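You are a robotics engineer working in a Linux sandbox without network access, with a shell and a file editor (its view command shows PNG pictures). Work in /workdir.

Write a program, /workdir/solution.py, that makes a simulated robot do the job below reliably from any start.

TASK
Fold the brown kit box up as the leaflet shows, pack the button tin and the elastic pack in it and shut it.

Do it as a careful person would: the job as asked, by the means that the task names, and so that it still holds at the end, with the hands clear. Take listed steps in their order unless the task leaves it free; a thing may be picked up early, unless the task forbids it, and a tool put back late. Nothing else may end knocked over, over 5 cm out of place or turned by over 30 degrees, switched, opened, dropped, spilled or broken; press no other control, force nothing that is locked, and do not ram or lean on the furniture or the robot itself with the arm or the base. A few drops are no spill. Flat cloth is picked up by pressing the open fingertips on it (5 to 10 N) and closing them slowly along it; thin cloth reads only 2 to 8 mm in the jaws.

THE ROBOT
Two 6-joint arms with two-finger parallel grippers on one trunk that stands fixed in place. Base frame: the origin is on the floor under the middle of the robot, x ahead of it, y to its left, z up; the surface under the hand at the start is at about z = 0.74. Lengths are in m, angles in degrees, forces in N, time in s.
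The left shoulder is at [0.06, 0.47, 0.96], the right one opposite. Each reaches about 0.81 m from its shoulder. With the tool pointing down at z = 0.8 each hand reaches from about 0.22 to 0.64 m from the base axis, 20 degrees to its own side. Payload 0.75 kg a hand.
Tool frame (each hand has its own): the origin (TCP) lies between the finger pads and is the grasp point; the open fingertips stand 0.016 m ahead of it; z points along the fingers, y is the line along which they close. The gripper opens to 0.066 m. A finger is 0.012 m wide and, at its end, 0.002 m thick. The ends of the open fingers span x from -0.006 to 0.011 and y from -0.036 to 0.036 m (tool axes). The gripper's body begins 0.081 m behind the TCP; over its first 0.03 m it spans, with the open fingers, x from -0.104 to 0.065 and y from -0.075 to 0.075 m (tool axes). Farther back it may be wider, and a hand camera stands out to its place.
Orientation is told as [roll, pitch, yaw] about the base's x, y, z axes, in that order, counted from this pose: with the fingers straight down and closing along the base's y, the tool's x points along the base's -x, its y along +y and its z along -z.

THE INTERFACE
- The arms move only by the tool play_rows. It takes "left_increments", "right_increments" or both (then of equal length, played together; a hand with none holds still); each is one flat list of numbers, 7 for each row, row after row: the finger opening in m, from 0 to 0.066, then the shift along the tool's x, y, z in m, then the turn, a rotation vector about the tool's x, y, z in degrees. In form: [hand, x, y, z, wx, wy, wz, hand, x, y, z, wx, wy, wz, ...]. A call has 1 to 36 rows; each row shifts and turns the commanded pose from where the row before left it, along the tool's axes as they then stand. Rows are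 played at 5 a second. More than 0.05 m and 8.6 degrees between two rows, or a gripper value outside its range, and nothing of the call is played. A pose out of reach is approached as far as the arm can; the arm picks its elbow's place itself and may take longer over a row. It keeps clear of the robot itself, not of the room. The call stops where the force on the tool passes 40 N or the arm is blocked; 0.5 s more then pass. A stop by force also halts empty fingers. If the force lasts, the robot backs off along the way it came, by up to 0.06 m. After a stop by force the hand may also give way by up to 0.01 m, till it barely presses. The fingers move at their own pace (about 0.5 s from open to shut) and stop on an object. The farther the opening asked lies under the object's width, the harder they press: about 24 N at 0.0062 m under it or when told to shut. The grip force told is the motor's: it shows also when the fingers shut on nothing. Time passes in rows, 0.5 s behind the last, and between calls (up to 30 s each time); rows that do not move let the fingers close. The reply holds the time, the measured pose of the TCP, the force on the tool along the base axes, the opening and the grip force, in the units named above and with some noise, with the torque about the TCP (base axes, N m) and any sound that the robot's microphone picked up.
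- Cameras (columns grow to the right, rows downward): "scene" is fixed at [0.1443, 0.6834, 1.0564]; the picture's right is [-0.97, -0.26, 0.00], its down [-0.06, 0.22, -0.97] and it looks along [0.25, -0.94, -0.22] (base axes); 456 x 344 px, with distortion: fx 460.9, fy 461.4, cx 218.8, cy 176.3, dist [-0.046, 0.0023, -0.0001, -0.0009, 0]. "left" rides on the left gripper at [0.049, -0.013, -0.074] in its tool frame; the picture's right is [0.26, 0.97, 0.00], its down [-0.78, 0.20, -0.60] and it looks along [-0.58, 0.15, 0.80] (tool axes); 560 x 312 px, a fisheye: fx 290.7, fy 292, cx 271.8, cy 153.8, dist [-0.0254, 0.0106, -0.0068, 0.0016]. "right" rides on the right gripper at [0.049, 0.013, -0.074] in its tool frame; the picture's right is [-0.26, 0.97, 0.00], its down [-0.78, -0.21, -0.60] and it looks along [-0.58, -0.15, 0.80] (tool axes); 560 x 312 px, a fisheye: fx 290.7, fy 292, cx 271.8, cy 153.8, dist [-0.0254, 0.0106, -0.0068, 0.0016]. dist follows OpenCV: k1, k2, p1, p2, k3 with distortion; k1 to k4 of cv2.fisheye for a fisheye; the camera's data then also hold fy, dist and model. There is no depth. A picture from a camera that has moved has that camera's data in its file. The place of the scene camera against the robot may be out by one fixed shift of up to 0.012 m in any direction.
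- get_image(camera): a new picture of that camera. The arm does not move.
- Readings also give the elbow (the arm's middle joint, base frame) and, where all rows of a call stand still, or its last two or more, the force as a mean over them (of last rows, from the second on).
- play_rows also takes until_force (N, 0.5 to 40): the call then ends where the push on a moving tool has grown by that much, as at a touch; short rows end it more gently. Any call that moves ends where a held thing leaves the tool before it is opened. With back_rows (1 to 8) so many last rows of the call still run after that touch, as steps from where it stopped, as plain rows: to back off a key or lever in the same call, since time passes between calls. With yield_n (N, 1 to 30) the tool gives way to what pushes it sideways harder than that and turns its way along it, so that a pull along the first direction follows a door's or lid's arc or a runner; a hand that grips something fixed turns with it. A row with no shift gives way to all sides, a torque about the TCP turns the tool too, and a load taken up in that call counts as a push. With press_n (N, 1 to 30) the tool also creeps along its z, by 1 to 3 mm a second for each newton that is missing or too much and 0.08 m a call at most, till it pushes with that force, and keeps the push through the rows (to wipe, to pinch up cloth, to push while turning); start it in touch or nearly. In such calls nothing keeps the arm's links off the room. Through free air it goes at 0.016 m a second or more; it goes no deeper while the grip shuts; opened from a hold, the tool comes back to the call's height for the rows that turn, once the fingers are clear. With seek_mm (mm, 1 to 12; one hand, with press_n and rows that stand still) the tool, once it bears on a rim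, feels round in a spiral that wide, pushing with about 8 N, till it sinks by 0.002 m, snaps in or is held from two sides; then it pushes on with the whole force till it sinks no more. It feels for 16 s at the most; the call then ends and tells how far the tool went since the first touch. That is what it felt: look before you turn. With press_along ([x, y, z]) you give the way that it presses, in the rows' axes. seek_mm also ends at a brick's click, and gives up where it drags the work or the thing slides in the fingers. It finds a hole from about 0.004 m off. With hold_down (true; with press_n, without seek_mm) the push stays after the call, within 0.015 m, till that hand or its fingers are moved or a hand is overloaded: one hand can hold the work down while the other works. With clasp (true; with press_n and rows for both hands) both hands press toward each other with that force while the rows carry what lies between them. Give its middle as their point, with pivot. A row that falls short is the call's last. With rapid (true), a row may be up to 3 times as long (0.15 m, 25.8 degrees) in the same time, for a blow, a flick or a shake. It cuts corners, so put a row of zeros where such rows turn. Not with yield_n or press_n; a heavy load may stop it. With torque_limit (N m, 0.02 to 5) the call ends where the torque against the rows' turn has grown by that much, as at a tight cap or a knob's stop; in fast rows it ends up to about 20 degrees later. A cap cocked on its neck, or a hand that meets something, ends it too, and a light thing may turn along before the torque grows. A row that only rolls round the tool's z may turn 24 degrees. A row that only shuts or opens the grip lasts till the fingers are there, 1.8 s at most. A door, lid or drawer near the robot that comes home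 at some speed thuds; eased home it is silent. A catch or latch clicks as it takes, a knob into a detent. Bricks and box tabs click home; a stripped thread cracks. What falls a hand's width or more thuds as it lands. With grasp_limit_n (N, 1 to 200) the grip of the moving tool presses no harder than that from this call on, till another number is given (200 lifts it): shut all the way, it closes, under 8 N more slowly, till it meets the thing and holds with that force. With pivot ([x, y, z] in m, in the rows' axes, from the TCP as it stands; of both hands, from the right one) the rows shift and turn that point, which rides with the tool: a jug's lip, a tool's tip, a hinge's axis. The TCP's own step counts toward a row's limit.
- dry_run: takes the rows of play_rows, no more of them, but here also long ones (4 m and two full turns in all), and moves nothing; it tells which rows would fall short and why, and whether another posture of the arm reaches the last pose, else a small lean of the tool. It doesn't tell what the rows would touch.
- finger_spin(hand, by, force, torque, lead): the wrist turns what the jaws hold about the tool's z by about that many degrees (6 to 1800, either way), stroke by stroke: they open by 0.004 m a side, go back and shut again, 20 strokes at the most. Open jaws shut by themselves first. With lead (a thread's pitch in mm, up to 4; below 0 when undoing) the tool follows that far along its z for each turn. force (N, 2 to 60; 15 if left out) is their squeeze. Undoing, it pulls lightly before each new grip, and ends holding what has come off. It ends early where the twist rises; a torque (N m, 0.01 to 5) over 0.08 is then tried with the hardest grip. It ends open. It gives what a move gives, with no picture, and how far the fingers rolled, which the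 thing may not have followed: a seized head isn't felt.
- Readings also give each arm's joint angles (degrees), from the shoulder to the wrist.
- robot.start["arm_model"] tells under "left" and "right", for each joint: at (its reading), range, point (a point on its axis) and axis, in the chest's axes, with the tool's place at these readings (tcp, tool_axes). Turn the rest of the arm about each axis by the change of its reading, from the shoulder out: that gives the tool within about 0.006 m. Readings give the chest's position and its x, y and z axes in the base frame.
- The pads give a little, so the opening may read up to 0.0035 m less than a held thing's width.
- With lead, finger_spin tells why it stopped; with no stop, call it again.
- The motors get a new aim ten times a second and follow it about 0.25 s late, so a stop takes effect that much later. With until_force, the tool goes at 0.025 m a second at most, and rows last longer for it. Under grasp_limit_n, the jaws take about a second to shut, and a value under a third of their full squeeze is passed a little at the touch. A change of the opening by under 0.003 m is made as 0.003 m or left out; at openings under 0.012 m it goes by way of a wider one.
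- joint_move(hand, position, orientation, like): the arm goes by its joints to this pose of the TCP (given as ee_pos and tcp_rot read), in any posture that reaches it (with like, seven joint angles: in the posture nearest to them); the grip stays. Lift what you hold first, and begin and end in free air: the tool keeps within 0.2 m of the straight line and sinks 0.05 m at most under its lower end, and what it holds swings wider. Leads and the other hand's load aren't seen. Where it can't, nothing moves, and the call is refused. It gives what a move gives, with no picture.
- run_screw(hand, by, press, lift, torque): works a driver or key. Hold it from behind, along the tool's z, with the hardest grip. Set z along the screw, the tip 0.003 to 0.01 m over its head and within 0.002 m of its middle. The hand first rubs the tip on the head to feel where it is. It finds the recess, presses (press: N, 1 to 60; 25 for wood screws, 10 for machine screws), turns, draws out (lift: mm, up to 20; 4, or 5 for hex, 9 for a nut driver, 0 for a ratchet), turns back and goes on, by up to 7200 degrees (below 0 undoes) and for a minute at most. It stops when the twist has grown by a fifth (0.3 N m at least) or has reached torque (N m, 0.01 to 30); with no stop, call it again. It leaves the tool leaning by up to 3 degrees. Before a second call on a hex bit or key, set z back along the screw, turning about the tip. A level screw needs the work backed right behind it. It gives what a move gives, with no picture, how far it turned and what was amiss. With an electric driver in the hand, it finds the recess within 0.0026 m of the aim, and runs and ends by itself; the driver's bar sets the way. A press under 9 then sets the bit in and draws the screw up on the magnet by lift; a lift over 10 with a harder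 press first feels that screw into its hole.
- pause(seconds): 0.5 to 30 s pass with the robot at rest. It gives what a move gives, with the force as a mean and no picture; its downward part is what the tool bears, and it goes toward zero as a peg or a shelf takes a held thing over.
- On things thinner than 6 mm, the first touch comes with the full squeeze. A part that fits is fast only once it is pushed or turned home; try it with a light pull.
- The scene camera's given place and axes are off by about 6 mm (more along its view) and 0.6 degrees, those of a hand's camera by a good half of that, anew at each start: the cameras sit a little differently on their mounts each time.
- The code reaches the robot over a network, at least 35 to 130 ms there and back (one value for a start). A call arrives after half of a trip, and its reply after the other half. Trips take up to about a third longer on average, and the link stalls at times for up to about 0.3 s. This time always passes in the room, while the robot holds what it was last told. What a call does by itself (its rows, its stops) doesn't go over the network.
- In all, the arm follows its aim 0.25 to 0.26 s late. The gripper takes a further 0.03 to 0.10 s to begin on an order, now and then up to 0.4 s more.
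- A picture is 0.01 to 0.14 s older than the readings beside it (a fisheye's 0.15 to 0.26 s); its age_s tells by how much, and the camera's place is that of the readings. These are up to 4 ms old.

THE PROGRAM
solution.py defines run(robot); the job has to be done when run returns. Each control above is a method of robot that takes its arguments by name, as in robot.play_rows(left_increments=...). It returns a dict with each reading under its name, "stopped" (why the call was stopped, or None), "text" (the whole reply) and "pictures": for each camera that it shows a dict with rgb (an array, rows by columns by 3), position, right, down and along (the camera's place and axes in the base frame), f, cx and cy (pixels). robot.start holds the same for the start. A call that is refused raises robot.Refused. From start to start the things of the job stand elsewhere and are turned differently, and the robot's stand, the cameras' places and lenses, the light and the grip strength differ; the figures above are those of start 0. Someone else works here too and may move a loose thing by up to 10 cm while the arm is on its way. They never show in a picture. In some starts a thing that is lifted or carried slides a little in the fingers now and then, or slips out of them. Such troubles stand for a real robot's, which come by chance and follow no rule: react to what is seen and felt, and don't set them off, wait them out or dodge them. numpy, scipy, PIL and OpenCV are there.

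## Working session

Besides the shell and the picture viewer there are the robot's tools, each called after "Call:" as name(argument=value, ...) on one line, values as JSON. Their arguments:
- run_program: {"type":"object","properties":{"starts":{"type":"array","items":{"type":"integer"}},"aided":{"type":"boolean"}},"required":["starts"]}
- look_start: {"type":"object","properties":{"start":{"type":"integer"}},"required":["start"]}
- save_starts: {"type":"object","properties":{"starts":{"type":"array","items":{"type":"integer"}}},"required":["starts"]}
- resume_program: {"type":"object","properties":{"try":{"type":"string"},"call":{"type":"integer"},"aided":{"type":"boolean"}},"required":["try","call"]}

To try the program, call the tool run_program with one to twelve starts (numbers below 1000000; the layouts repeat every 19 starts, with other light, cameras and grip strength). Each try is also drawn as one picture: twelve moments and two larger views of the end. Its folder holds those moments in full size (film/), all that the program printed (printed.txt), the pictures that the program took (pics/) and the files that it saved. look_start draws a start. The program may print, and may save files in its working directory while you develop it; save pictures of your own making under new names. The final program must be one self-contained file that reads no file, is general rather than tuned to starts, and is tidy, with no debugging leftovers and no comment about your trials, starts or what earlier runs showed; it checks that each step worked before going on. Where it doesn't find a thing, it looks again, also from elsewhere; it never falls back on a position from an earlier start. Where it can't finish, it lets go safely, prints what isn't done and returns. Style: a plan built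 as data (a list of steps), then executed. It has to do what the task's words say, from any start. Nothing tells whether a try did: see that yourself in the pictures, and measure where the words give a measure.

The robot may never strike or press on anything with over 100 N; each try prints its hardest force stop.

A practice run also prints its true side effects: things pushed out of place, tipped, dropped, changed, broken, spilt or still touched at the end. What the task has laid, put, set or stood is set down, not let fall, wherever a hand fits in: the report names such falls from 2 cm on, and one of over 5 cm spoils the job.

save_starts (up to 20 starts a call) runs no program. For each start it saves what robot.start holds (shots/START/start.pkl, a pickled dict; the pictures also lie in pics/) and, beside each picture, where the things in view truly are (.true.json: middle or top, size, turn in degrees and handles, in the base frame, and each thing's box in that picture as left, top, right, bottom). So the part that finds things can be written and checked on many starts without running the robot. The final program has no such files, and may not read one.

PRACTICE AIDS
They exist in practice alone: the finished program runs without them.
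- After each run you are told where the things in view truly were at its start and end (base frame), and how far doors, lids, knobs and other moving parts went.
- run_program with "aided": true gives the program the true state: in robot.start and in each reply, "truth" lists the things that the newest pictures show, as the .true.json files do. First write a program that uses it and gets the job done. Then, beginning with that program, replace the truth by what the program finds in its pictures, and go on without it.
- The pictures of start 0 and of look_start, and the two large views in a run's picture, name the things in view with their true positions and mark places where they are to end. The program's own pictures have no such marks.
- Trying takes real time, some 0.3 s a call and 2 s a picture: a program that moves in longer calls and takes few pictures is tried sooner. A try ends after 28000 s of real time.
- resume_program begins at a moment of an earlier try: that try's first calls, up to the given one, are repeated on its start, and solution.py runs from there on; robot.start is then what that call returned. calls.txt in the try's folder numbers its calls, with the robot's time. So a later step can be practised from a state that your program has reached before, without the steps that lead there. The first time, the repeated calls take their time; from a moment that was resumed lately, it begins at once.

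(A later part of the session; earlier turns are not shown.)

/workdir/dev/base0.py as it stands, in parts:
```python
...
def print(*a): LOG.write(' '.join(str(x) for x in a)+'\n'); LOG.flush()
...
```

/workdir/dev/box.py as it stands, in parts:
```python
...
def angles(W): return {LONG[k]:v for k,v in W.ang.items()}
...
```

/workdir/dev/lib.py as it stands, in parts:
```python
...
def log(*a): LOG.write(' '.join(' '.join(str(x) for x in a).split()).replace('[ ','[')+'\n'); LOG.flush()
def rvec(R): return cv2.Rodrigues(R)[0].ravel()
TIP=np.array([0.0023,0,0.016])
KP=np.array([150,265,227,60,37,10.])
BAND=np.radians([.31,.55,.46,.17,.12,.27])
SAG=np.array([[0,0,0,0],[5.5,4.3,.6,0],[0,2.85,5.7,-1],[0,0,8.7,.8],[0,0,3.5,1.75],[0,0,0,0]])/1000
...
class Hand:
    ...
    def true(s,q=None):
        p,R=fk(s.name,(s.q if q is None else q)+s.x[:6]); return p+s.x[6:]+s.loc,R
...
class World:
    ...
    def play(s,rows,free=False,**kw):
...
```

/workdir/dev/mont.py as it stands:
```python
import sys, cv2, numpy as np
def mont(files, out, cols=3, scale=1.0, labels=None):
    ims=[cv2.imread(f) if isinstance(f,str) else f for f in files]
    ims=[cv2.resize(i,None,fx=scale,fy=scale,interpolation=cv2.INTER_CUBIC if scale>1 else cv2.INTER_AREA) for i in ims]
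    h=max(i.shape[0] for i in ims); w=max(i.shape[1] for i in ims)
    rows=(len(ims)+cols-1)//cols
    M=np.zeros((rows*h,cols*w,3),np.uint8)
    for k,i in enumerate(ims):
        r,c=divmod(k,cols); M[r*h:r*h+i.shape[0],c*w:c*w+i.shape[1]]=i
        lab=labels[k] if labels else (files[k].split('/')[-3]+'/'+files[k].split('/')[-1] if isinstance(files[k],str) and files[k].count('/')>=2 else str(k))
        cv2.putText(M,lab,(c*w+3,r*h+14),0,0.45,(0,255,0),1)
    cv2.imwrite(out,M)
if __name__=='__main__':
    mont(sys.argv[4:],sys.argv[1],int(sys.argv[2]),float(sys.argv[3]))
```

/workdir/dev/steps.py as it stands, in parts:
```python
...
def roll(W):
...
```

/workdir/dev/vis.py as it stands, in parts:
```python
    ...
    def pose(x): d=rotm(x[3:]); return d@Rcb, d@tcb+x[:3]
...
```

```bash
cd /workdir; mkdir -p src; cat > src/a_geometry.py <<'E'
"""Folds the kit box, packs the button tin and the elastic pack into it and shuts it.

Lengths are in mm and angles in degrees; only joint angles and rotation vectors are in radians.
The box frame (u, v, w) stands on the table under the middle of the box's floor: v points to
the front wall, u along it, away from the robot, and w up.
"""
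import itertools

import cv2
import numpy as np
from scipy.spatial.transform import Rotation

# ------------------------------------------------------------------------------ rotations

X, Y, Z = np.eye(3)
FINGERS_DOWN = np.diag([-1.0, 1.0, -1.0])


class Trouble(Exception):
    """A step did not come out as it should."""


def vec(*numbers):
    return np.array(numbers, float)


def rotation(vector):
    return cv2.Rodrigues(np.asarray(vector, float))[0]


def rotation_vector(matrix):
    return Rotation.from_matrix(matrix).as_rotvec()


def turn(axis, degrees):
    return rotation(np.asarray(axis, float) * np.radians(degrees))


def angle_between(a, b):
    return np.degrees(np.linalg.norm(rotation_vector(a.T @ b)))


def heading(degrees):
    return vec(np.cos(np.radians(degrees)), np.sin(np.radians(degrees)), 0)


def aim(lean, toward, camera):
    """Tool axes with the fingers leaning toward one azimuth and the camera on the side of another."""
    return turn(heading(toward - 90), lean) @ turn(Z, camera + 180) @ FINGERS_DOWN


def swing(point, axes, pivot, axis, degrees):
    """A tool pose turned about an axis through the pivot."""
    m = turn(axis, degrees)
    return pivot + m @ (np.asarray(point, float) - pivot), m @ axes


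# ------------------------------------------------------------------------------ the arms

UPPER_ARM, FOREARM, WRIST_TO_TCP, ELBOW_BEND = 305.9, 300.0, 199.7, np.radians(11.22)
SHOULDER = {"left": vec(60, 470, 960), "right": vec(60, -470, 960)}
JOINT_RANGE = np.radians([[-175, 175], [-104, 70], [26, 178], [-175, 175], [8.6, 126], [-175, 175]])
STIFFNESS = vec(150, 265, 227, 60, 37, 10) * 1000                    # N mm per radian
FRICTION_BAND = np.radians([0.31, 0.55, 0.46, 0.17, 0.12, 0.27])
SAG = np.array([[0, 0, 0, 0], [5.5, 4.3, 0.6, 0], [0, 2.85, 5.7, -1],
                [0, 0, 8.7, 0.8], [0, 0, 3.5, 1.75], [0, 0, 0, 0]]) * 9.81e-6
TIP = vec(2.3, 0, 16)                                                # between the fingertips, tool axes


def arm_pose(side, q):
    """The TCP, the tool's axes, and each joint's axis with a point on it."""
    waist = rotation(Z * q[0])
    elbow = SHOULDER[side] + UPPER_ARM * (waist @ rotation(Y * (q[1] + ELBOW_BEND)))[:, 2]
    forearm = waist @ rotation(Y * (q[1] + q[2]))
    wrist = elbow + FOREARM * forearm[:, 2]
    rolled = forearm @ rotation(Z * q[3])
    axes = rolled @ rotation(Y * q[4]) @ rotation(Z * q[5])
    joints = np.array([Z, waist[:, 1], waist[:, 1], forearm[:, 2], rolled[:, 1], axes[:, 2]])
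    points = np.array([SHOULDER[side], SHOULDER[side], elbow, wrist, wrist, wrist])
    return wrist + WRIST_TO_TCP * axes[:, 2], axes, joints, points


def arm_joints(side, tcp, axes):
    """The joint angles of a pose, with the elbow up and the wrist bent down."""
    d = tcp - WRIST_TO_TCP * axes[:, 2] - SHOULDER[side]
    waist = np.arctan2(d[1], d[0])
    elbow = np.arccos(np.clip((d @ d - UPPER_ARM ** 2 - FOREARM ** 2) / (2 * UPPER_ARM * FOREARM), -1, 1))
    upper = np.arctan2(np.hypot(d[0], d[1]), d[2]) - np.arctan2(FOREARM * np.sin(elbow),
                                                                UPPER_ARM + FOREARM * np.cos(elbow))
    m = (rotation(Z * waist) @ rotation(Y * (upper + elbow))).T @ axes
    return vec(waist, upper - ELBOW_BEND, elbow + ELBOW_BEND, np.arctan2(m[1, 2], m[0, 2]),
               np.arccos(np.clip(m[2, 2], -1, 1)), np.arctan2(m[2, 1], -m[2, 0]))


def sag(side, q):
    """How far each joint gives way under the arm's own weight."""
    _, axes, joints, points = arm_pose(side, q)
    links = np.array([points[2] - points[0], points[3] - points[2], 100 * axes[:, 2], 100 * axes[:, 0]])
    return (SAG * (joints @ np.cross(links, Z).T)).sum(1)


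def finger_points(opening, sides, depth):
    """Points on the fingers up to a depth behind their tips, in tool axes from TIP."""
    d, k, outer = (a.ravel() for a in np.meshgrid(np.arange(0, depth + 1, 2.0), np.linspace(0, 1, 5), (0, 1)))
    x = (-4.9 - 0.364 * d) * (1 - k) + (4.9 + 0.23 * d) * k
    y = opening / 2 + np.where(outer, 2 + 0.364 * d, 0.087 * d)
    return np.concatenate([np.c_[x, side * y, -d] for side in sides])


def finger_at(point, axes, opening, finger):
    """The waypoint that puts one fingertip (+1 or -1 along the tool's y) at a point."""
    return np.asarray(point, float) - axes[:, 1] * finger * opening / 2, axes, opening


# ------------------------------------------------------------------------------ the box

TABLE, CARD = 740.0, 3.0
FAR, NEAR = 1, -1                                                    # the box's ends, along u


def mirrored(outline):
    return [(-u, v) for u, v in outline][::-1]


def symmetric(half):
    return half + mirrored(half)


def end(part, s):
    return ("far " if s > 0 else "near ") + part


# name: (parent, point on the hinge, direction of the hinge, outline in the flat blank)
PANELS = {
    "floor": (None, None, None, symmetric([(96.5, -86.6), (96.5, 86.6)])),
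    "front": ("floor", (0, 86.6), (1, 0), symmetric([(95, 86.6), (95, 135.7)])),
    "top": ("front", (0, 135.7), (1, 0), symmetric([(93, 135.7), (93, 142.5)])),
    "inner": ("top", (0, 142.5), (1, 0),
              symmetric([(92, 142.5), (92, 187.5), (72, 187.5), (70, 190.7), (40, 190.7), (38, 187.5)])),
    "back": ("floor", (0, -86.6), (-1, 0), symmetric([(95, -135.4), (95, -86.6)])),
    "lid": ("back", (0, -135.4), (-1, 0), symmetric([(92, -298.1), (92, -135.4)])),
    "flap": ("lid", (0, -298.1), (-1, 0), symmetric([(76, -338), (88, -298.1)])),
}
for _s, _draw in ((FAR, list), (NEAR, mirrored)):
    PANELS[end("side", _s)] = ("floor", (96.5 * _s, 0), (0, -_s), _draw(
        [(96.5, -83.2), (145.5, -83.2), (145.5, 83.2), (96.5, 83.2)]))
    PANELS[end("front ear", _s)] = (end("side", _s), (0, 83.2), (1, 0), _draw(
        [(100, 83.2), (143.6, 83.2), (143.6, 122), (133.5, 141.6), (100, 141.6)]))
    PANELS[end("back ear", _s)] = (end("side", _s), (0, -83.2), (-1, 0), _draw(
        [(100, -83.2), (100, -139.2), (133, -139.2), (143.4, -120), (143.4, -83.2)]))
    PANELS[end("wing", _s)] = ("lid", (92 * _s, 0), (0, -_s), _draw(
        [(92, -141), (92, -290.7), (131.7, -277), (131.7, -186), (122, -166), (108.3, -149)]))


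def panel_frame(name, angles):
    """Axes and shift that take a panel from the flat blank to its place at these hinge angles."""
    parent, point, direction, _ = PANELS[name]
    if parent is None:
        return np.eye(3), np.zeros(3)
    axes, shift = panel_frame(parent, angles)
    fold, pivot = turn((*direction, 0), angles.get(name, 0)), vec(*point, CARD / 2)
    return axes @ fold, shift + axes @ (pivot - fold @ pivot)


def spot(name, angles, u, v, w=0.0):
    """Where a point of a panel lies, and the panel's axes."""
    axes, shift = panel_frame(name, angles)
    return axes @ vec(u, v, w) + shift, axes


def against(name, angles, u, v, axes, opening, finger, bite=0.0):
    """The waypoint that lays one finger against a panel's outer face, its tip over (u, v)."""
    frame, shift = panel_frame(name, angles)
    middle = vec(u, v, 0) - frame.T @ axes[:, 1] * finger * opening / 2
    points = middle + finger_points(opening, [finger], 78 if name == "lid" else 68) @ (frame.T @ axes).T
    if name == "lid":
        over = points[:, 1] > PANELS["flap"][3][0][1]
    else:
        outline = np.float32(PANELS[name][3])
        over = np.array([cv2.pointPolygonTest(outline, (float(a), float(b)), False) >= 0 for a, b in points[:, :2]])
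    middle[2] -= points[over, 2].max() - bite
    return frame @ middle + shift, axes, opening
E
python3 - <<'E'
import json,glob
for s in range(19):
    t=json.load(open(f'/workdir/shots/{s}/pics/000_scene.true.json')); t=t if isinstance(t,list) else t['things']
    d={x['name']:x for x in t}
    for c in ('left','right'):
        t=json.load(open(f'/workdir/shots/{s}/pics/000_{c}.true.json')); t=t if isinstance(t,list) else t['things']
        d.update({x['name']:x for x in t})
    f=lambda n:(d[n]['centre'],d[n]['yaw']) if n in d else None
    print(s,f('brown kit box'),f('button tin'),f('elastic pack'),f('notions tray')[0][:2])
E
```

```text
0 ([0.327, -0.231, 0.741], 178.0) ([0.308, 0.124, 0.755], -98.0) ([0.39, 0.106, 0.755], -107.0) [0.349, 0.115]
1 ([0.375, -0.101, 0.741], 174.0) ([0.325, 0.238, 0.755], -22.0) ([0.362, 0.314, 0.755], -31.0) [0.344, 0.276]
2 ([0.324, -0.17, 0.741], 152.0) ([0.396, 0.163, 0.755], 100.0) ([0.312, 0.154, 0.755], 91.0) [0.354, 0.159]
3 ([0.449, -0.103, 0.741], -180.0) ([0.456, 0.234, 0.755], 40.0) ([0.407, 0.302, 0.755], 31.0) [0.432, 0.268]
4 ([0.335, -0.146, 0.741], 152.0) ([0.428, 0.227, 0.755], -164.0) ([0.446, 0.145, 0.755], -173.0) [0.437, 0.186]
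5 ([0.326, -0.056, 0.741], 172.0) ([0.445, 0.222, 0.755], 11.0) ([0.435, 0.305, 0.755], 2.0) [0.44, 0.263]
6 ([0.377, -0.12, 0.741], 161.0) ([0.428, 0.218, 0.755], 29.0) ([0.393, 0.294, 0.755], 20.0) [0.411, 0.256]
7 ([0.387, -0.194, 0.741], -154.0) ([0.429, 0.219, 0.755], 173.0) ([0.413, 0.136, 0.755], 164.0) [0.421, 0.178]
8 ([0.327, -0.126, 0.741], -172.0) ([0.38, 0.261, 0.755], 176.0) ([0.368, 0.178, 0.755], 167.0) [0.374, 0.22]
9 ([0.407, -0.173, 0.741], 179.0) ([0.495, 0.214, 0.755], 105.0) ([0.412, 0.198, 0.755], 96.0) [0.453, 0.206]
10 ([0.407, -0.047, 0.741], 153.0) ([0.415, 0.329, 0.755], 71.0) ([0.338, 0.361, 0.755], 62.0) [0.377, 0.345]
11 ([0.453, -0.21, 0.741], -177.0) ([0.374, 0.091, 0.755], -21.0) ([0.409, 0.168, 0.755], -30.0) [0.392, 0.129]
12 ([0.412, -0.047, 0.741], 164.0) ([0.44, 0.3, 0.755], 96.0) ([0.356, 0.297, 0.755], 87.0) [0.398, 0.299]
13 ([0.343, -0.135, 0.741], 176.0) ([0.401, 0.27, 0.755], 98.0) ([0.317, 0.264, 0.755], 89.0) [0.359, 0.267]
14 ([0.346, -0.139, 0.741], -179.0) ([0.355, 0.258, 0.755], 171.0) ([0.336, 0.176, 0.755], 162.0) [0.346, 0.217]Traceback (most recent call last):
  File "<stdin>", line 9, in <module>
TypeError: 'NoneType' object is not subscriptable
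```

```bash
cd /workdir; python3 dev/mont.py v/a.png 3 0.9 shots/{6,3,11}/pics/000_{scene,left,right}.png
```

```text
(no output)
```

View /workdir/v/a.png

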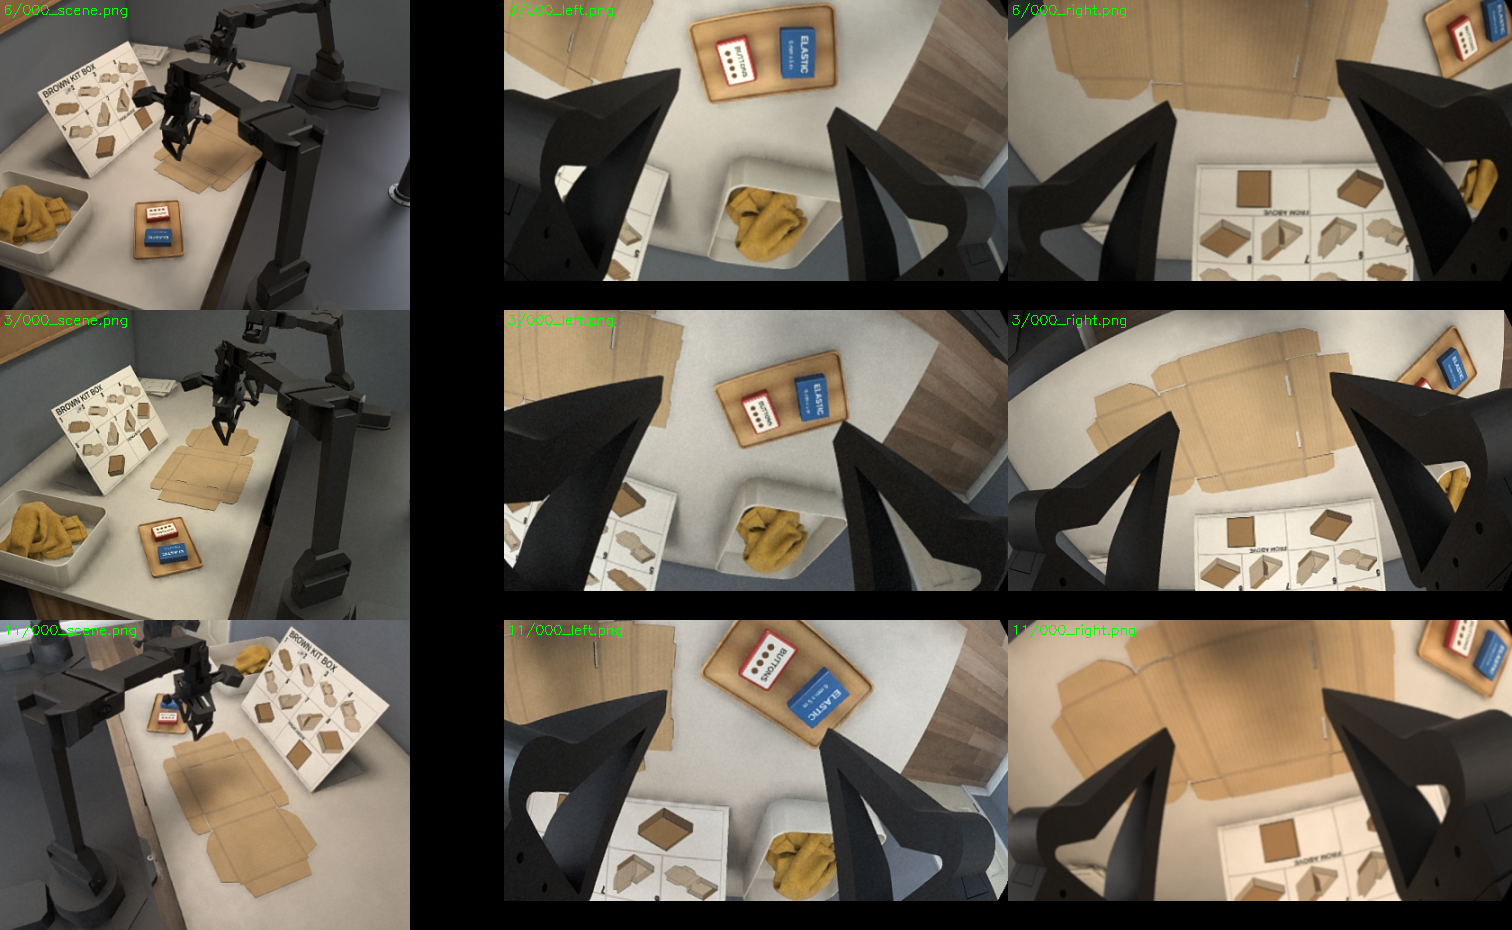

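```bash
cd /workdir; sed -i 's/^import itertools$/from dataclasses import dataclass, replace/' src/a_geometry.py; cat > src/c_motion.py <<'E'


# ------------------------------------------------------------------------------ moving a hand

NO_FORCE = np.zeros(3)
ROWS_PER_SECOND, ROWS_PER_CALL = 5, 36
OPEN = 66


@dataclass(frozen=True)
class Order:
    """One row of a move: what is wanted, and the pose commanded so that the soft arm gets there."""
    joints: np.ndarray
    opening: float
    force: np.ndarray
    friction: np.ndarray
    nudge: np.ndarray
    tcp: np.ndarray
    axes: np.ndarray
    leg: int = 0


def increment(before, after):
    shift = before.axes.T @ (after.tcp - before.tcp) / 1000
    twist = np.degrees(rotation_vector(before.axes.T @ after.axes))
    return [float(x) for x in (np.clip(after.opening, 0, OPEN) / 1000, *shift, *twist)]


class Hand:
    """An arm with its gripper and camera.

    A waypoint is (point, axes, opening, force) in the box frame: the point lies between the
    fingertips, and the force is what they are to exert. Entries left out or None stay as they are.
    """

    def __init__(self, cell, side, start):
        self.cell, self.side = cell, side
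        self.read(start)
        self.bias = np.zeros(6)
        self.touch = None
        self.mount = None
        self.order = None
        self.resume(self.opening)
        self.order = replace(self.order, axes=FINGERS_DOWN)

    def read(self, reply):
        axes = Rotation.from_euler("xyz", reply[self.side + "_tcp_rot"], degrees=True).as_matrix()
        self.joints = arm_joints(self.side, 1000 * np.array(reply[self.side + "_ee_pos"]), axes @ FINGERS_DOWN)
        self.opening = 1000 * reply[self.side + "_opening"]

    def resume(self, opening):
        """Takes the command up from where the arm stands, as the robot does after a stop."""
        tcp, axes = arm_pose(self.side, self.joints + sag(self.side, self.joints) + self.bias)[:2]
        self.order = Order(self.joints, opening, NO_FORCE, np.zeros(6), np.zeros(6), tcp, axes)

    def frames(self, joints):
        """The tip's place and the tool's axes in the box frame, by the calibration alone."""
        offsets, shift = self.cell.belief.arm(self.side)
        box_axes, box_origin = self.cell.belief.box()
        tcp, axes = arm_pose(self.side, joints + offsets)[:2]
        return box_axes.T @ (tcp + shift + axes @ TIP - box_origin), box_axes.T @ axes

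    def level(self):
        """The correction in height that the last press on the box's floor has shown."""
        return NO_FORCE if self.touch is None else Z * (2 - self.frames(self.touch)[0][2])

    def tip(self):
        point, axes = self.frames(self.joints)
        return point + self.level(), axes

    def goal(self):
        point, axes = self.frames(self.order.joints)
        return point + self.level(), axes

    def extend(self, orders, **changes):
        """Appends rows that allow for sag, friction and the force to be exerted."""
        last = orders[-1]
        order = replace(last, **changes)
        tcp, axes, joints, points = arm_pose(self.side, order.joints)
        torque = np.cross(joints, tcp + axes @ TIP - points) @ (self.cell.belief.box()[0] @ order.force)
        tcp, axes = arm_pose(self.side, order.joints + sag(self.side, order.joints) + self.bias + order.nudge
                             + order.friction * FRICTION_BAND + torque / STIFFNESS)[:2]
        twist = rotation_vector(last.axes.T @ axes)
        rows = int(max(np.linalg.norm(tcp - last.tcp) / 48, np.degrees(np.linalg.norm(twist)) / 8.4)) + 1
        for k in np.arange(1, rows + 1) / rows:
            orders.append(replace(order, tcp=last.tcp + k * (tcp - last.tcp), axes=last.axes @ rotation(k * twist)))

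    def solve(self, point, axes):
        """The joint readings at which the tip has this pose."""
        offsets, shift = self.cell.belief.arm(self.side)
        box_axes, box_origin = self.cell.belief.box()
        tcp = box_axes @ (point - self.level() - axes @ TIP) + box_origin - shift
        return arm_joints(self.side, tcp, box_axes @ axes) - offsets

    def bring(self, joints, point):
        """Puts the tip on a point by the first three joints."""
        offsets, shift = self.cell.belief.arm(self.side)
        box_axes, box_origin = self.cell.belief.box()
        wanted, joints = box_axes @ (point - self.level()) + box_origin - shift, joints + offsets
        for _ in range(5):
            tcp, axes, directions, points = arm_pose(self.side, joints)
            tip = tcp + axes @ TIP
            slope = np.cross(directions[:3], tip - points[:3]).T
            joints[:3] += np.linalg.solve(slope.T @ slope + 10 * np.eye(3), slope.T @ (wanted - tip))
        joints -= offsets
        if (joints < JOINT_RANGE[:, 0]).any() or (joints > JOINT_RANGE[:, 1]).any():
            raise Trouble(f"the {self.side} hand cannot reach {np.round(point)} of the box")
        return joints

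    def plan(self, way, speed=150, spin=35, ramp=0, push=None):
        """Rows that take the tip along straight legs and ease out; ramp paces the jaws in mm/s."""
        orders = [self.order]
        here, axes = self.goal()
        for leg, waypoint in enumerate(way):
            last = orders[-1]
            given = list(waypoint) + [None] * (4 - len(waypoint))
            there, to_axes, opening, force = (old if new is None else new for new, old in
                                              zip(given, (here, axes, last.opening, last.force)))
            there, force = np.array(there, float), np.array(force, float)
            change = self.solve(there, to_axes) - last.joints
            length, angle = np.linalg.norm(there - here), angle_between(axes, to_axes)
            seconds = max(length / speed, angle / spin, np.degrees(np.abs(change[3:]).max()) / 75,
                          abs(opening - last.opening) / ramp if ramp else 0)
            rows = max(1, int(np.ceil(seconds * ROWS_PER_SECOND - 0.01)))
            parts = list(np.arange(1, rows + 1) / rows)
            if leg == len(way) - 1 and max(length / 6, angle / 2) > rows:
                parts[-1:] = [1 - rest / rows for rest in (0.45, 0.17, 0.05, 0)]
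            for k in parts:
                joints = self.bring(last.joints + k * change, here + k * (there - here))
                step = joints - orders[-1].joints
                self.extend(orders, joints=joints, leg=leg, force=last.force + k * (force - last.force),
                            opening=last.opening + k * (opening - last.opening) if ramp else opening,
                            friction=np.clip(orders[-1].friction + step / np.radians(0.05), -1, 1),
                            nudge=orders[-1].nudge * np.exp(-np.abs(step).max() / 0.15))
            here, axes = there, to_axes
        if ramp:
            orders = self.delay_jaws(orders)
        if push is not None:
            force = orders[-1].force
            for k in (1 / 3, 2 / 3, 1):
                self.extend(orders, force=force + k * (np.array(push) - force))
        return orders[1:]

    def delay_jaws(self, orders):
        """The jaws answer sooner than the arm, and only to changes of 3 mm."""
        opening, delayed = orders[0].opening, orders[:1]
        for before, order in zip(orders, orders[1:]):
            if abs(before.opening - opening) >= 3.1:
                opening = before.opening
            delayed.append(replace(order, opening=opening))
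        return delayed + orders[-1:]

    def go(self, *way, within=None, **pace):
        """Follows the waypoints, and carries on once after a stop."""
        for _ in range(2):
            orders = self.plan(way, **pace)
            stop = self.cell.play({self: orders})
            if not stop:
                break
            done = min(orders, key=lambda order: np.abs(order.joints - self.joints).sum()).leg
            way = [merged(way[:done + 1], orders[0].force)] + list(way[done + 1:])
        else:
            if "force" in stop or "block" in stop:
                raise Trouble(f"the {self.side} hand is held up: {stop}")
        if within:
            self.learn_bias()
            self.settle(within)

    def learn_bias(self):
        part = 0.25 * np.clip(self.order.joints - self.joints + self.order.nudge, -0.01, 0.01)
        self.bias = self.bias + part
        self.order = replace(self.order, nudge=self.order.nudge - part)

    def settle(self, within):
        """Nudges the joints till the tip rests on its goal."""
        for _ in range(6):
            if np.linalg.norm(self.tip()[0] - self.goal()[0]) < within:
                return
            order, orders = self.order, [self.order]
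            miss = order.joints - self.joints
            way = np.sign(miss)
            matters = np.abs(miss) * (450, 450, 350, 200, 200, 20) > 0.2
            reverses = matters & (way * order.friction <= 0.9)
            self.extend(orders, nudge=order.nudge + matters * miss - reverses * 0.25 * way * FRICTION_BAND,
                        friction=np.where(matters, way, order.friction))
            self.cell.play({self: orders[1:]})

    def press(self, force, point=None, **pace):
        self.go((point,), push=force, **pace)

    def back_off(self, opening, distance):
        """Opens the jaws and draws them back along the fingers."""
        point, axes = self.tip()
        self.go((point, axes, opening, NO_FORCE), STAY, STAY, (point - axes[:, 2] * distance,))


STAY, SHUT = (None,), (None, None, 0)


def merged(way, force):
    """The last of these waypoints with the entries that it inherits filled in."""
    entries = [None, None, None, force]
    for waypoint in way:
        for k, entry in enumerate(waypoint):
            if entry is not None:
                entries[k] = entry
    return tuple(entries)
E
```

```text
(no output)
```

```bash
cd /workdir; cat > src/b_camera.py <<'E'


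# ------------------------------------------------------------------------------ the hand cameras

def project(lens, points):
    """Pixels of points given in a fisheye camera's axes."""
    k = lens["dist"]
    radius = np.hypot(points[..., 0], points[..., 1]) + 1e-9
    angle = np.arctan2(radius, points[..., 2])
    square = np.minimum(angle, 1.4) ** 2
    scale = angle * (1 + square * (k[0] + square * (k[1] + square * (k[2] + square * k[3])))) / radius
    return points[..., :2] * scale[..., None] * (lens["f"], lens["fy"]) + (lens["cx"], lens["cy"])


def unproject(lens, pixels):
    """Rays through pixels, in the camera's axes."""
    matrix = np.array([[lens["f"], 0, lens["cx"]], [0, lens["fy"], lens["cy"]], [0, 0, 1]], float)
    flat = cv2.fisheye.undistortPoints(np.float64(pixels).reshape(-1, 1, 2), matrix, np.float64(lens["dist"]))
    return np.c_[flat.reshape(-1, 2), np.ones(len(flat))]


def sample(image, pixels):
    pixels = np.float32(pixels)
    return cv2.remap(image, pixels[..., 0], pixels[..., 1], cv2.INTER_LINEAR, borderMode=cv2.BORDER_REPLICATE)


def unit(vectors):
    return vectors / (np.linalg.norm(vectors, axis=-1, keepdims=True) + 1e-9)


def across(directions):
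    return np.c_[directions[:, 1], -directions[:, 0]]


def find_rises(image, pixels, normals, reach, hidden=None, relative=False):
    """Searches along each normal for the steepest rise of the image: its distance and its steepness."""
    steps = np.arange(-reach - 1, reach + 1.01, 0.5)
    lines = pixels[:, None] + steps[None, :, None] * normals[:, None]
    beside = across(normals)[:, None]
    profile = (sample(image, lines) + sample(image, lines + beside) + sample(image, lines - beside)) / 3
    rise, steps = profile[:, 2:] - profile[:, :-2], steps[1:-1]
    if hidden is not None:
        blind = sample(hidden, lines)[:, 1:-1] > 0
        rise[blind | blind[:, [len(steps) // 2]]] = 0
    merit = rise / (profile[:, 1:-1] + 10) if relative else rise
    best = np.argmax(merit * np.exp(-0.5 * (steps / reach) ** 2), 1).clip(1, len(steps) - 2)
    before, peak, after = (rise[np.arange(len(best)), best + k] for k in (-1, 0, 1))
    fraction = np.clip((before - after) / np.minimum(before - 2 * peak + after, -1e-6), -1, 1)
    return steps[best] + 0.25 * fraction, peak * (before > 0) * (after > 0)


FINGER_EDGES = [((-2.6, 0, 16), (7.1, 0, 16), np.linspace(0.25, 0.75, 8)),
                ((-23.5, 6.5, -42), (-2.6, 0, 16), np.linspace(0.06, 0.94, 20)),
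                ((7.1, 1.5, 16), (14, 13, -14), np.linspace(0.06, 0.94, 20))]


def camera_mount(picture, tcp, tool_axes, opening):
    """The camera's place and axes on the gripper, corrected by where it sees the open fingers."""
    eye = tool_axes.T @ (1000 * np.asarray(picture["position"]) - tcp)
    left, _, right = np.linalg.svd(np.array([picture[k] for k in ("right", "down", "along")]) @ tool_axes)
    points, directions = [], []
    for finger in (-1, 1):
        for a, b, parts in FINGER_EDGES:
            a, b = ((vec(*p) + Y * opening / 2) * (1, finger, 1) for p in (a, b))
            points += list(a + parts[:, None] * (b - a))
            directions += [unit(b - a) * finger] * len(parts)
    points, directions = np.array(points), np.array(directions)
    red = cv2.GaussianBlur(np.float32(picture["rgb"][..., 0]), (0, 0), 0.7)

    def mount(error):
        return eye + 3 * error[:3], rotation(0.003 * error[3:]) @ left @ right

    def seen(error, where):
        place, axes = mount(error)
        return project(picture, (where - place) @ axes.T)

    error = np.zeros(6)
    for reach in (22, 12, 6, 3, 2):
        pixels = seen(error, points)
        normals = across(unit(seen(error, points + directions) - pixels))
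        distance, steepness = find_rises(red, pixels, normals, reach, relative=reach > 4)
        found = (steepness > 6) & (pixels[:, 1] < len(red) - 4)
        edges = pixels + distance[:, None] * normals
        for _ in range(3):
            pixels = seen(error, points)
            miss = ((pixels - edges) * normals).sum(1)
            slope = np.stack([((seen(error + 0.01 * e, points) - pixels) * normals).sum(1) / 0.01
                              for e in np.eye(6)], 1)
            weight = found / (1 + (miss / max(0.5, reach / 5)) ** 2)
            error = error - np.linalg.solve(slope.T * weight @ slope + np.eye(6), slope.T @ (weight * miss) + error)
    return mount(error)
E
cat > dev/t_chroma.py <<'E'
import pickle,numpy as np,cv2
ims=[]
for s in range(19):
    d=pickle.load(open(f'/workdir/shots/{s}/start.pkl','rb')); o=[]
    for c in ('left','right'):
        if c not in d['pictures']: o.append('none'); continue
        rgb=cv2.GaussianBlur(d['pictures'][c]['rgb'].astype(np.float32),(0,0),1.2)+1
        ch=np.log(rgb[...,0]/rgb[...,2]); ok=rgb.max(2)>90
        h,e=np.histogram(ch[ok],np.arange(-.4,1.4,.02)); h=np.convolve(h,[1,2,3,2,1],'same')
        pk=[(round(e[i]+.01,2),int(h[i]/900),int(np.median(rgb[...,0][ok&(abs(ch-e[i]-.01)<.03)]))) for i in range(1,len(h)-1) if h[i]>=h[i-1] and h[i]>h[i+1] and h[i]>h.max()*.1]
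        o.append(str(pk).replace('np.float64','').replace('(','').replace(')',' ').replace(' ,',''))
    print(s,*o)
E
python3 dev/t_chroma.py
```

```text
0 [0.11 156, 184 0.45 24, 192 ] [0.21 160, 198 0.57 89, 180 ]
1 [0.09 146, 206 0.41 37, 213 ] [0.05 115, 207 0.39 127, 193 ]
2 [0.13 163, 180 0.41 23, 124 0.49 41, 158 ] [0.25 178, 176 0.63 75, 148 ]
3 [0.07 149, 183 0.43 51, 183 ] [0.13 175, 201 0.47 88, 198 ]
4 [0.09 163, 193 0.45 45, 165 ] [0.17 190, 174 0.55 66, 142 ]
5 [0.15 149, 160 0.45 25, 105 ] [0.17 191, 190 0.55 111, 152 ]
6 [0.13 121, 192 0.35 19, 113 0.49 34, 173 0.63 13, 174 ] [0.17 153, 177 0.53 102, 151 ]
7 [-0.09 16, 111 0.09 147, 222 0.43 64, 174 ] [0.15 174, 192 0.51 109, 176 ]
8 [0.05 161, 175 0.41 38, 148 ] [0.03 192, 166 0.41 82, 134 ]
9 [0.03 145, 199 0.37 35, 185 ] [0.09 106, 222 0.43 121, 215 ]
10 [-0.07 24, 97 0.11 147, 208 0.43 58, 205 ] [0.03 149, 189 0.37 103, 177 ]
11 [0.05 123, 196 0.31 22, 119 0.45 41, 156 ] [0.27 102, 196 0.63 127, 190 ]
12 [0.11 166, 161 0.47 38, 149 ] [0.15 166, 173 0.53 107, 154 ]
13 [-0.05 18, 98 0.13 144, 186 0.47 27, 170 ] [0.09 137, 200 0.25 16, 176 0.47 79, 161 ]
14 [0.03 189, 198 0.35 58, 146 ] [0.09 172, 178 0.45 114, 152 ]
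15 [-0.07 12, 90 0.09 101, 189 0.45 27, 187 ] [0.09 153, 228 0.47 93, 182 ]
16 [-0.01 14, 100 0.19 137, 220 0.53 45, 221 ] [0.01 19, 255 0.13 147, 217 0.49 141, 205 ]
17 [-0.15 15, 89 0.05 144, 188 0.33 31, 110 0.41 32, 175 0.59 14, 155 ] [0.07 160, 181 0.45 99, 164 ]
18 [0.13 181, 194 0.43 39, 114 ] [0.01 115, 255 0.11 80, 230 0.27 12, 226 0.47 78, 199 ]
```

```bash
cd /workdir; cat > src/b_sight.py <<'E'


# ------------------------------------------------------------------------------ seeing the box

HINGES = [name for name in PANELS if name != "floor"]
ARM_SLOT = {"left": 0, "right": 9}
BOX_SLOT, HINGE_SLOT = 18, 21
SLOTS = HINGE_SLOT + len(HINGES)
WOBBLE = np.r_[[1.2] * 3, [0.005] * 3]           # what is left of the camera's error in any one picture
CARD_REDDER = 0.36                               # log(red / blue) of the card, less that of the table


def outline_points(outline, spacing, shortest, start):
    """Points along an outline, and the outward normals there."""
    points, normals = [], []
    for a, b in zip(np.array(outline, float), np.roll(outline, -1, 0)):
        length = np.linalg.norm(b - a)
        count = max(1, int(length / spacing)) if length >= shortest else 0
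        points += [a + (k + start) / count * (b - a) for k in range(count)]
        normals += [vec(b[1] - a[1], a[0] - b[0]) / length] * count
    return np.pad(points, ((0, 0), (0, 1))), np.pad(normals, ((0, 0), (0, 1)))


def carried_by(name):
    """The hinges that move a panel."""
    return [] if name == "floor" else [name] + carried_by(PANELS[name][0])


def blank_map():
    """Which panel lies at each millimetre of the flat blank."""
    image = np.full((600, 400), -1, np.int16)
    for index, panel in enumerate(PANELS.values()):
        cv2.fillPoly(image, [np.int32(np.round(np.array(panel[3]) + (200, 360)))], index)
    return image


CORNERS = {name: outline_points(panel[3], 45, 0, 0)[0] + Z * CARD / 2 for name, panel in PANELS.items()}
EDGES = {name: outline_points(panel[3], 5, 6, 0.5) for name, panel in PANELS.items()}
BLANK = blank_map()


def arm_offsets(state, side):
    return state[ARM_SLOT[side]:ARM_SLOT[side] + 6], state[ARM_SLOT[side] + 6:ARM_SLOT[side] + 9]


def box_frame(state):
    return rotation(Z * state[BOX_SLOT + 2]), vec(state[BOX_SLOT], state[BOX_SLOT + 1], TABLE)


def hinge_angles(state):
    return dict(zip(HINGES, np.degrees(state[HINGE_SLOT:SLOTS])))


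def panel_frames(state):
    """Every panel's axes and shift in the base frame."""
    box_axes, origin = box_frame(state)
    angles = hinge_angles(state)
    frames = {name: panel_frame(name, angles) for name in PANELS}
    return {name: (box_axes @ axes, box_axes @ shift + origin) for name, (axes, shift) in frames.items()}


def first_hit(frames, eye, points):
    """How far along the rays to these points the first panel lies, as a share of the way."""
    nearest = np.full(len(points), np.inf)
    for index, (axes, shift) in enumerate(frames.values()):
        start, rays = (eye - shift) @ axes, (points - eye) @ axes
        share = (CARD / 2 - start[2]) / (rays[:, 2] + 1e-12)
        cells = np.int32(np.clip(start[:2] + share[:, None] * rays[:, :2] + (200.5, 360.5), 0, (399, 599)))
        hit = (BLANK[cells[:, 1], cells[:, 0]] == index) & (share > 0)
        nearest = np.where(hit, np.minimum(nearest, share), nearest)
    return nearest


class View:
    """A picture from a hand's camera, sorted into card, table and neither."""

    def __init__(self, picture, side, joints, mount):
        self.lens, self.side, self.joints, self.mount = picture, side, joints, mount
        self.rgb = cv2.GaussianBlur(np.float32(picture["rgb"]), (0, 0), 0.7) + 1
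        red, blue = self.rgb[..., 0], self.rgb[..., 2]
        tint = cv2.blur(np.log(red / blue), (3, 3))
        counts, bins = np.histogram(tint[red > 90], np.arange(-0.1, 0.73, 0.02))
        counts, apart = np.sqrt(np.convolve(counts, (1, 2, 3, 2, 1), "same")), round(CARD_REDDER / 0.02)
        self.table_tint = bins[np.argmax(counts[:-apart] + counts[apart:])] + 0.01
        self.tint = tint - self.table_tint
        self.level = np.percentile(red, 80)
        dark = np.uint8((red < 0.2 * self.level) | (red < 0.4 * self.level) & (self.tint < 0.2))
        self.hidden = np.float32(cv2.dilate(cv2.morphologyEx(dark, cv2.MORPH_OPEN, np.ones((4, 4))), np.ones((5, 5))))
        self.hidden[:3] = self.hidden[-3:] = self.hidden[:, :3] = self.hidden[:, -3:] = 1
        self.paleness = (blue - red * np.exp(-self.table_tint - CARD_REDDER)) / self.level
        card = np.clip((self.tint - CARD_REDDER / 2) * 10, -1, 1) * (1 - self.hidden)
        self.card = cv2.resize(card, None, fx=0.5, fy=0.5, interpolation=cv2.INTER_AREA)

    def camera(self, state):
        """The camera's place and axes in the base frame; the state may end in six numbers of wobble."""
        offsets, shift = arm_offsets(state, self.side)
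        tcp, axes = arm_pose(self.side, self.joints + offsets)[:2]
        if len(state) > SLOTS:
            shift, axes = shift + state[SLOTS:SLOTS + 3], rotation(state[SLOTS + 3:]) @ axes
        return tcp + shift + axes @ self.mount[0], self.mount[1] @ axes.T

    def pixels(self, camera, points):
        return project(self.lens, (points - camera[0]) @ camera[1].T)

    def cover(self, camera, corners):
        """The part of the (halved) picture that panels with these corners cover."""
        pixels = np.int32(np.round(8 * self.pixels(camera, corners) - 4))
        mask, first = np.zeros(self.card.shape, np.uint8), 0
        for outline in CORNERS.values():
            cv2.fillPoly(mask, [pixels[first:first + len(outline)]], 1, shift=4)
            first += len(outline)
        return mask

    def evidence(self, camera, corners):
        return float(self.card[self.cover(camera, corners) > 0].sum())

    def outline(self, state):
        """Points of the box's edges that should show against the table: panel, place and outward step."""
        frames, camera = panel_frames(state), self.camera(state)
        names, points, outward, along = [], [], [], []
        for name, (axes, shift) in frames.items():
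            flat, normals = EDGES[name]
            eye = (camera[0] - shift) @ axes
            leaning_in = ((eye - flat) * normals).sum(1) > 0
            names += [name] * len(flat)
            points.append((flat + np.outer(leaning_in == (eye[2] < CARD / 2), Z * CARD)) @ axes.T + shift)
            outward.append(normals @ axes.T)
            along.append(np.cross(Z, normals) @ axes.T)
        names, points, outward, along = np.array(names), *map(np.concatenate, (points, outward, along))
        rays = unit(points - camera[0])
        step = unit(np.cross(along, rays))
        step *= np.sign((step * outward).sum(1))[:, None]
        clear = np.isinf(first_hit(frames, camera[0], points + 1.0 * step))
        clear &= np.isinf(first_hit(frames, camera[0], points + 3.5 * step))
        clear &= np.abs((rays * along).sum(1)) < 0.95
        clear &= sample(self.hidden, self.pixels(camera, points)[None])[0] == 0
        return names[clear], points[clear], step[clear], along[clear]

    def slopes(self, state, names, points, gradient):
        """How the points move in the picture, along the gradient's measure, with each number of the state."""
        offsets, shift = arm_offsets(state, self.side)
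        tcp, _, joints, pivots = arm_pose(self.side, self.joints + offsets)
        frames, slope, arm = panel_frames(state), np.zeros((len(points), SLOTS + 6)), ARM_SLOT[self.side]

        def turning(axis, pivot):
            return (gradient * np.cross(axis, points - pivot)).sum(1)

        for k in range(6):
            slope[:, arm + k] = -turning(joints[k], pivots[k] + shift)
        for k in range(3):
            slope[:, arm + 6 + k] = slope[:, SLOTS + k] = -gradient[:, k]
            slope[:, SLOTS + 3 + k] = -turning(np.eye(3)[k], tcp + shift)
        slope[:, BOX_SLOT:BOX_SLOT + 2] = gradient[:, :2]
        slope[:, BOX_SLOT + 2] = turning(Z, box_frame(state)[1])
        for k, hinge in enumerate(HINGES):
            _, point, direction, _ = PANELS[hinge]
            axes, place = frames[hinge]
            moved = np.isin(names, [name for name in PANELS if hinge in carried_by(name)])
            slope[:, HINGE_SLOT + k] = moved * turning(axes @ (*direction, 0), axes @ (*point, CARD / 2) + place)
        return slope
E
cat > src/b_belief.py <<'E'


def all_corners(state):
    return np.concatenate([CORNERS[name] @ axes.T + shift for name, (axes, shift) in panel_frames(state).items()])


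class Belief:
    """One estimate, with its covariance, of both arms' offsets, the box's place and its hinge angles."""

    def __init__(self):
        arm = np.r_[np.radians([0.7, 0.7, 0.7, 2.5, 2, 1.5]), 4, 4, 2]
        self.state = np.zeros(SLOTS)
        self.spread = np.diag(np.r_[arm, arm, np.zeros(SLOTS - BOX_SLOT)] ** 2)

    def arm(self, side):
        return arm_offsets(self.state, side)

    def box(self):
        return box_frame(self.state)

    def angles(self):
        return hinge_angles(self.state)

    def doubt(self, hinge):
        slot = HINGE_SLOT + HINGES.index(hinge)
        return np.degrees(np.sqrt(max(self.spread[slot, slot], 0)))

    def expect(self, hinge, angle, doubt):
        """A hinge has been worked and should now rest near this angle; None keeps the angle."""
        slot = HINGE_SLOT + HINGES.index(hinge)
        if angle is not None:
            self.state[slot] = np.radians(angle)
        self.spread[slot] = self.spread[:, slot] = 0
        self.spread[slot, slot] = np.radians(doubt) ** 2

    def box_moved(self, doubt, place=None, yaw=0):
        """The box may have slid by about so many millimetres, from where it was or from a new place."""
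        box = np.arange(BOX_SLOT, HINGE_SLOT)
        if place is not None:
            self.state[box] = place[0], place[1], np.radians(yaw)
        self.spread[box, box] += vec(doubt, doubt, doubt / 170) ** 2

    def search(self, view, state, reach, sweep, steps):
        """The place of the box, on a grid round the state's, at which it covers the most card."""
        camera, corners, origin = view.camera(state), all_corners(state), box_frame(state)[1]
        shifts, best = np.linspace(-reach, reach, steps), (-np.inf, None)
        for yaw in np.radians(np.linspace(-sweep, sweep, 1 + 2 * (steps // 4))):
            turned = (corners - origin) @ rotation(Z * yaw).T + origin
            for x in shifts:
                for y in shifts:
                    merit = view.evidence(camera, turned + (x, y, 0)) - 0.2 * np.hypot(x, y)
                    best = max(best, (merit, (x, y, yaw)))
        state = state.copy()
        state[BOX_SLOT:HINGE_SLOT] += best[1]
        return state

    def search_hinges(self, view, state):
        """The doubtful hinges, one after the other, at the angles at which the box covers the most card."""
        camera, state = view.camera(state), state.copy()
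        for k, hinge in enumerate(HINGES):
            doubt, slot, best = self.doubt(hinge), HINGE_SLOT + k, (-np.inf, None)
            if doubt > 4:
                for share in np.linspace(-4, 4, 25):
                    state[slot] = self.state[slot] + np.radians(doubt * share)
                    best = max(best, (view.evidence(camera, all_corners(state)) - 5 * share ** 2, state[slot]))
                state[slot] = best[1]
        return state

    def fit(self, view, state, reaches):
        """Draws the box's outline onto the picture's edges: state, covariance, and edges found and sought."""
        prior, state = np.r_[self.state, np.zeros(6)], np.r_[state, np.zeros(6)]
        spread = np.diag(np.r_[np.zeros(SLOTS), WOBBLE ** 2])
        spread[:SLOTS, :SLOTS] = self.spread
        for reach in reaches:
            names, points, outward, along = view.outline(state)
            if len(points) < 20:
                return self.state, self.spread, 0, 1
            camera = view.camera(state)
            pixels = view.pixels(camera, points)
            normals = across(unit(view.pixels(camera, points + along) - pixels))
            normals *= np.sign(((view.pixels(camera, points + outward) - pixels) * normals).sum(1))[:, None]
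            distance, steepness = find_rises(view.paleness, pixels, normals, reach, view.hidden)
            found = steepness > 0.02
            gradient = np.stack([((view.pixels(camera, points + 0.1 * e) - pixels) * normals).sum(1) / 0.1
                                 for e in (X, Y, Z)], 1)
            slope, start, miss = view.slopes(state, names, points, gradient), state, distance
            for scale in (max(0.6, reach / 2), max(0.6, reach / 4), max(0.6, reach / 5)):
                weight = found / (1 + (miss / scale) ** 2) / max(1.5, reach / 2) ** 2
                after = np.linalg.solve(np.eye(len(state)) + spread @ (slope.T * weight @ slope), spread)
                state = prior + after @ slope.T @ (weight * (distance + slope @ (start - prior)))
                miss = distance - slope @ (state - start)
        after = (after + after.T)[:SLOTS, :SLOTS] / 2
        return state[:SLOTS], after, int((found & (np.abs(miss) < 1.2)).sum()), len(points)

    def observe(self, view):
        """Takes a picture into the estimate, if the box is found in it."""
        start = self.search_hinges(view, self.search(view, self.state, 16, 6, 9))
        tries = [self.fit(view, start, (14, 9, 6, 4, 3, 2.5)), self.fit(view, self.state, (18, 10, 6, 4, 3, 2.5))]
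        state, spread, found, sought = max(tries, key=lambda result: 2 * result[2] - result[3])
        good = found >= 30 and found >= 0.55 * sought
        if good:
            self.state, self.spread = state, spread
        self.last = found, sought
        return good

    def find(self, view, reach, sweep):
        """Looks for the box far and wide, and takes it up where it is found."""
        before = self.state, self.spread.copy()
        self.state = self.search(view, self.state, reach, sweep, 21)
        self.box_moved(40)
        if not self.observe(view):
            self.state, self.spread = before
            return False
        return True
E
cat > dev/t_start.py <<'E'
import pickle,json,time
exec(''.join(open(f'/workdir/src/{n}.py').read() for n in('a_geometry','b_camera','b_sight','b_belief')))
np.set_printoptions(precision=1,suppress=True)
for s in range(19):
    d=pickle.load(open(f'/workdir/shots/{s}/start.pkl','rb')); h='right'; pic=d['pictures'][h]
    ax=Rotation.from_euler("xyz", d[h+"_tcp_rot"], degrees=True).as_matrix()@FINGERS_DOWN; tcp=1000*np.array(d[h+'_ee_pos']); q=arm_joints(h,tcp,ax)
    t0=time.time(); v=View(pic,h,q,camera_mount(pic,tcp,ax,d[h+'_opening']*1000)); b=Belief(); b.box_moved(0,(370,-140)); ok=b.find(v,150,40)
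    t=json.load(open(f'/workdir/shots/{s}/pics/000_right.true.json')); t=t if isinstance(t,list) else t['things']; t=[x for x in t if x['name']=='brown kit box']
    print(s,ok,b.last,b.state[18:20]-1000*np.array(t[0]['centre'][:2]),round((np.degrees(b.state[20])-t[0]['yaw'])%360-180,1),np.degrees(b.state[9:15]),round(time.time()-t0,1)) if t else print(s,ok)
E
python3 dev/t_start.py
```

```text
0 True (185, 205) [ 4.4 -6.4] 0.9 [ 0.   0.2  0.1 -2.  -0.3  0. ] 0.6
1 True (150, 154) [-1.   4.8] -0.4 [-0.   0.3  0.1  1.5 -0.7 -0. ] 0.6
2 True (159, 160) [ 7.1 -4.9] 3.1 [ 0.1  0.2  0.1 -3.5 -1.3  0. ] 0.6
3 True (277, 291) [-7.  11.5] 0.2 [-0.1 -0.1 -0.   2.9  0.1  0. ] 0.6
4 True (171, 187) [ 5.2 -7.6] -3.9 [ 0.1  0.2  0.2 -3.2 -0.   0. ] 0.5
5 True (180, 194) [2.  2.8] -2.0 [-0.   0.1  0.   1.3 -0.3 -0. ] 0.5
6 True (160, 160) [ 6.3 -7.4] -0.7 [ 0.1  0.1  0.1 -3.4 -0.2  0.1] 0.5
7 True (194, 199) [ 5.3 -2.8] -1.1 [ 0.   0.1  0.  -0.9 -1.4  0. ] 0.5
8 True (194, 200) [10.3 -1.7] -0.7 [ 0.   0.  -0.1 -0.7 -2.7 -0. ] 0.5
9 True (143, 148) [  3.8 -12. ] -5.0 [ 0.1  0.3  0.2 -3.5 -0.8  0.1] 0.5
10 True (238, 244) [1.3 6.8] 1.6 [-0.1  0.1  0.   1.3 -1.1  0. ] 0.6
11 True (198, 202) [ 3.9 -3.7] -3.0 [-0.   0.1  0.   0.4 -1.4  0. ] 0.6
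12 True (159, 163) [ 7.7 -3.2] -0.7 [ 0.   0.4  0.2 -0.6 -1.  -0. ] 0.5
13 True (203, 215) [-3.1 -3.7] -3.4 [ 0.   0.4  0.3 -1.4  1.   0. ] 0.5
14 True (157, 158) [-2.2 -2. ] -4.3 [-0.   0.2  0.2  0.8  0.4 -0. ] 0.6
15 True (159, 162) [12.7 -8.3] 2.8 [ 0.1  0.2  0.1 -4.3 -0.8  0.1] 0.6
16 True (158, 160) [ 2.8 -2.3] 0.1 [ 0.   0.1  0.1 -0.4 -1.4 -0. ] 0.6
17 True (193, 200) [1.1 3.1] -0.4 [-0.   0.3  0.2  0.9 -0.9  0. ] 0.5
18 True (170, 187) [ 3.4 -2.8] 3.1 [ 0.   0.1  0.1  0.1 -0.8 -0. ] 0.5
```

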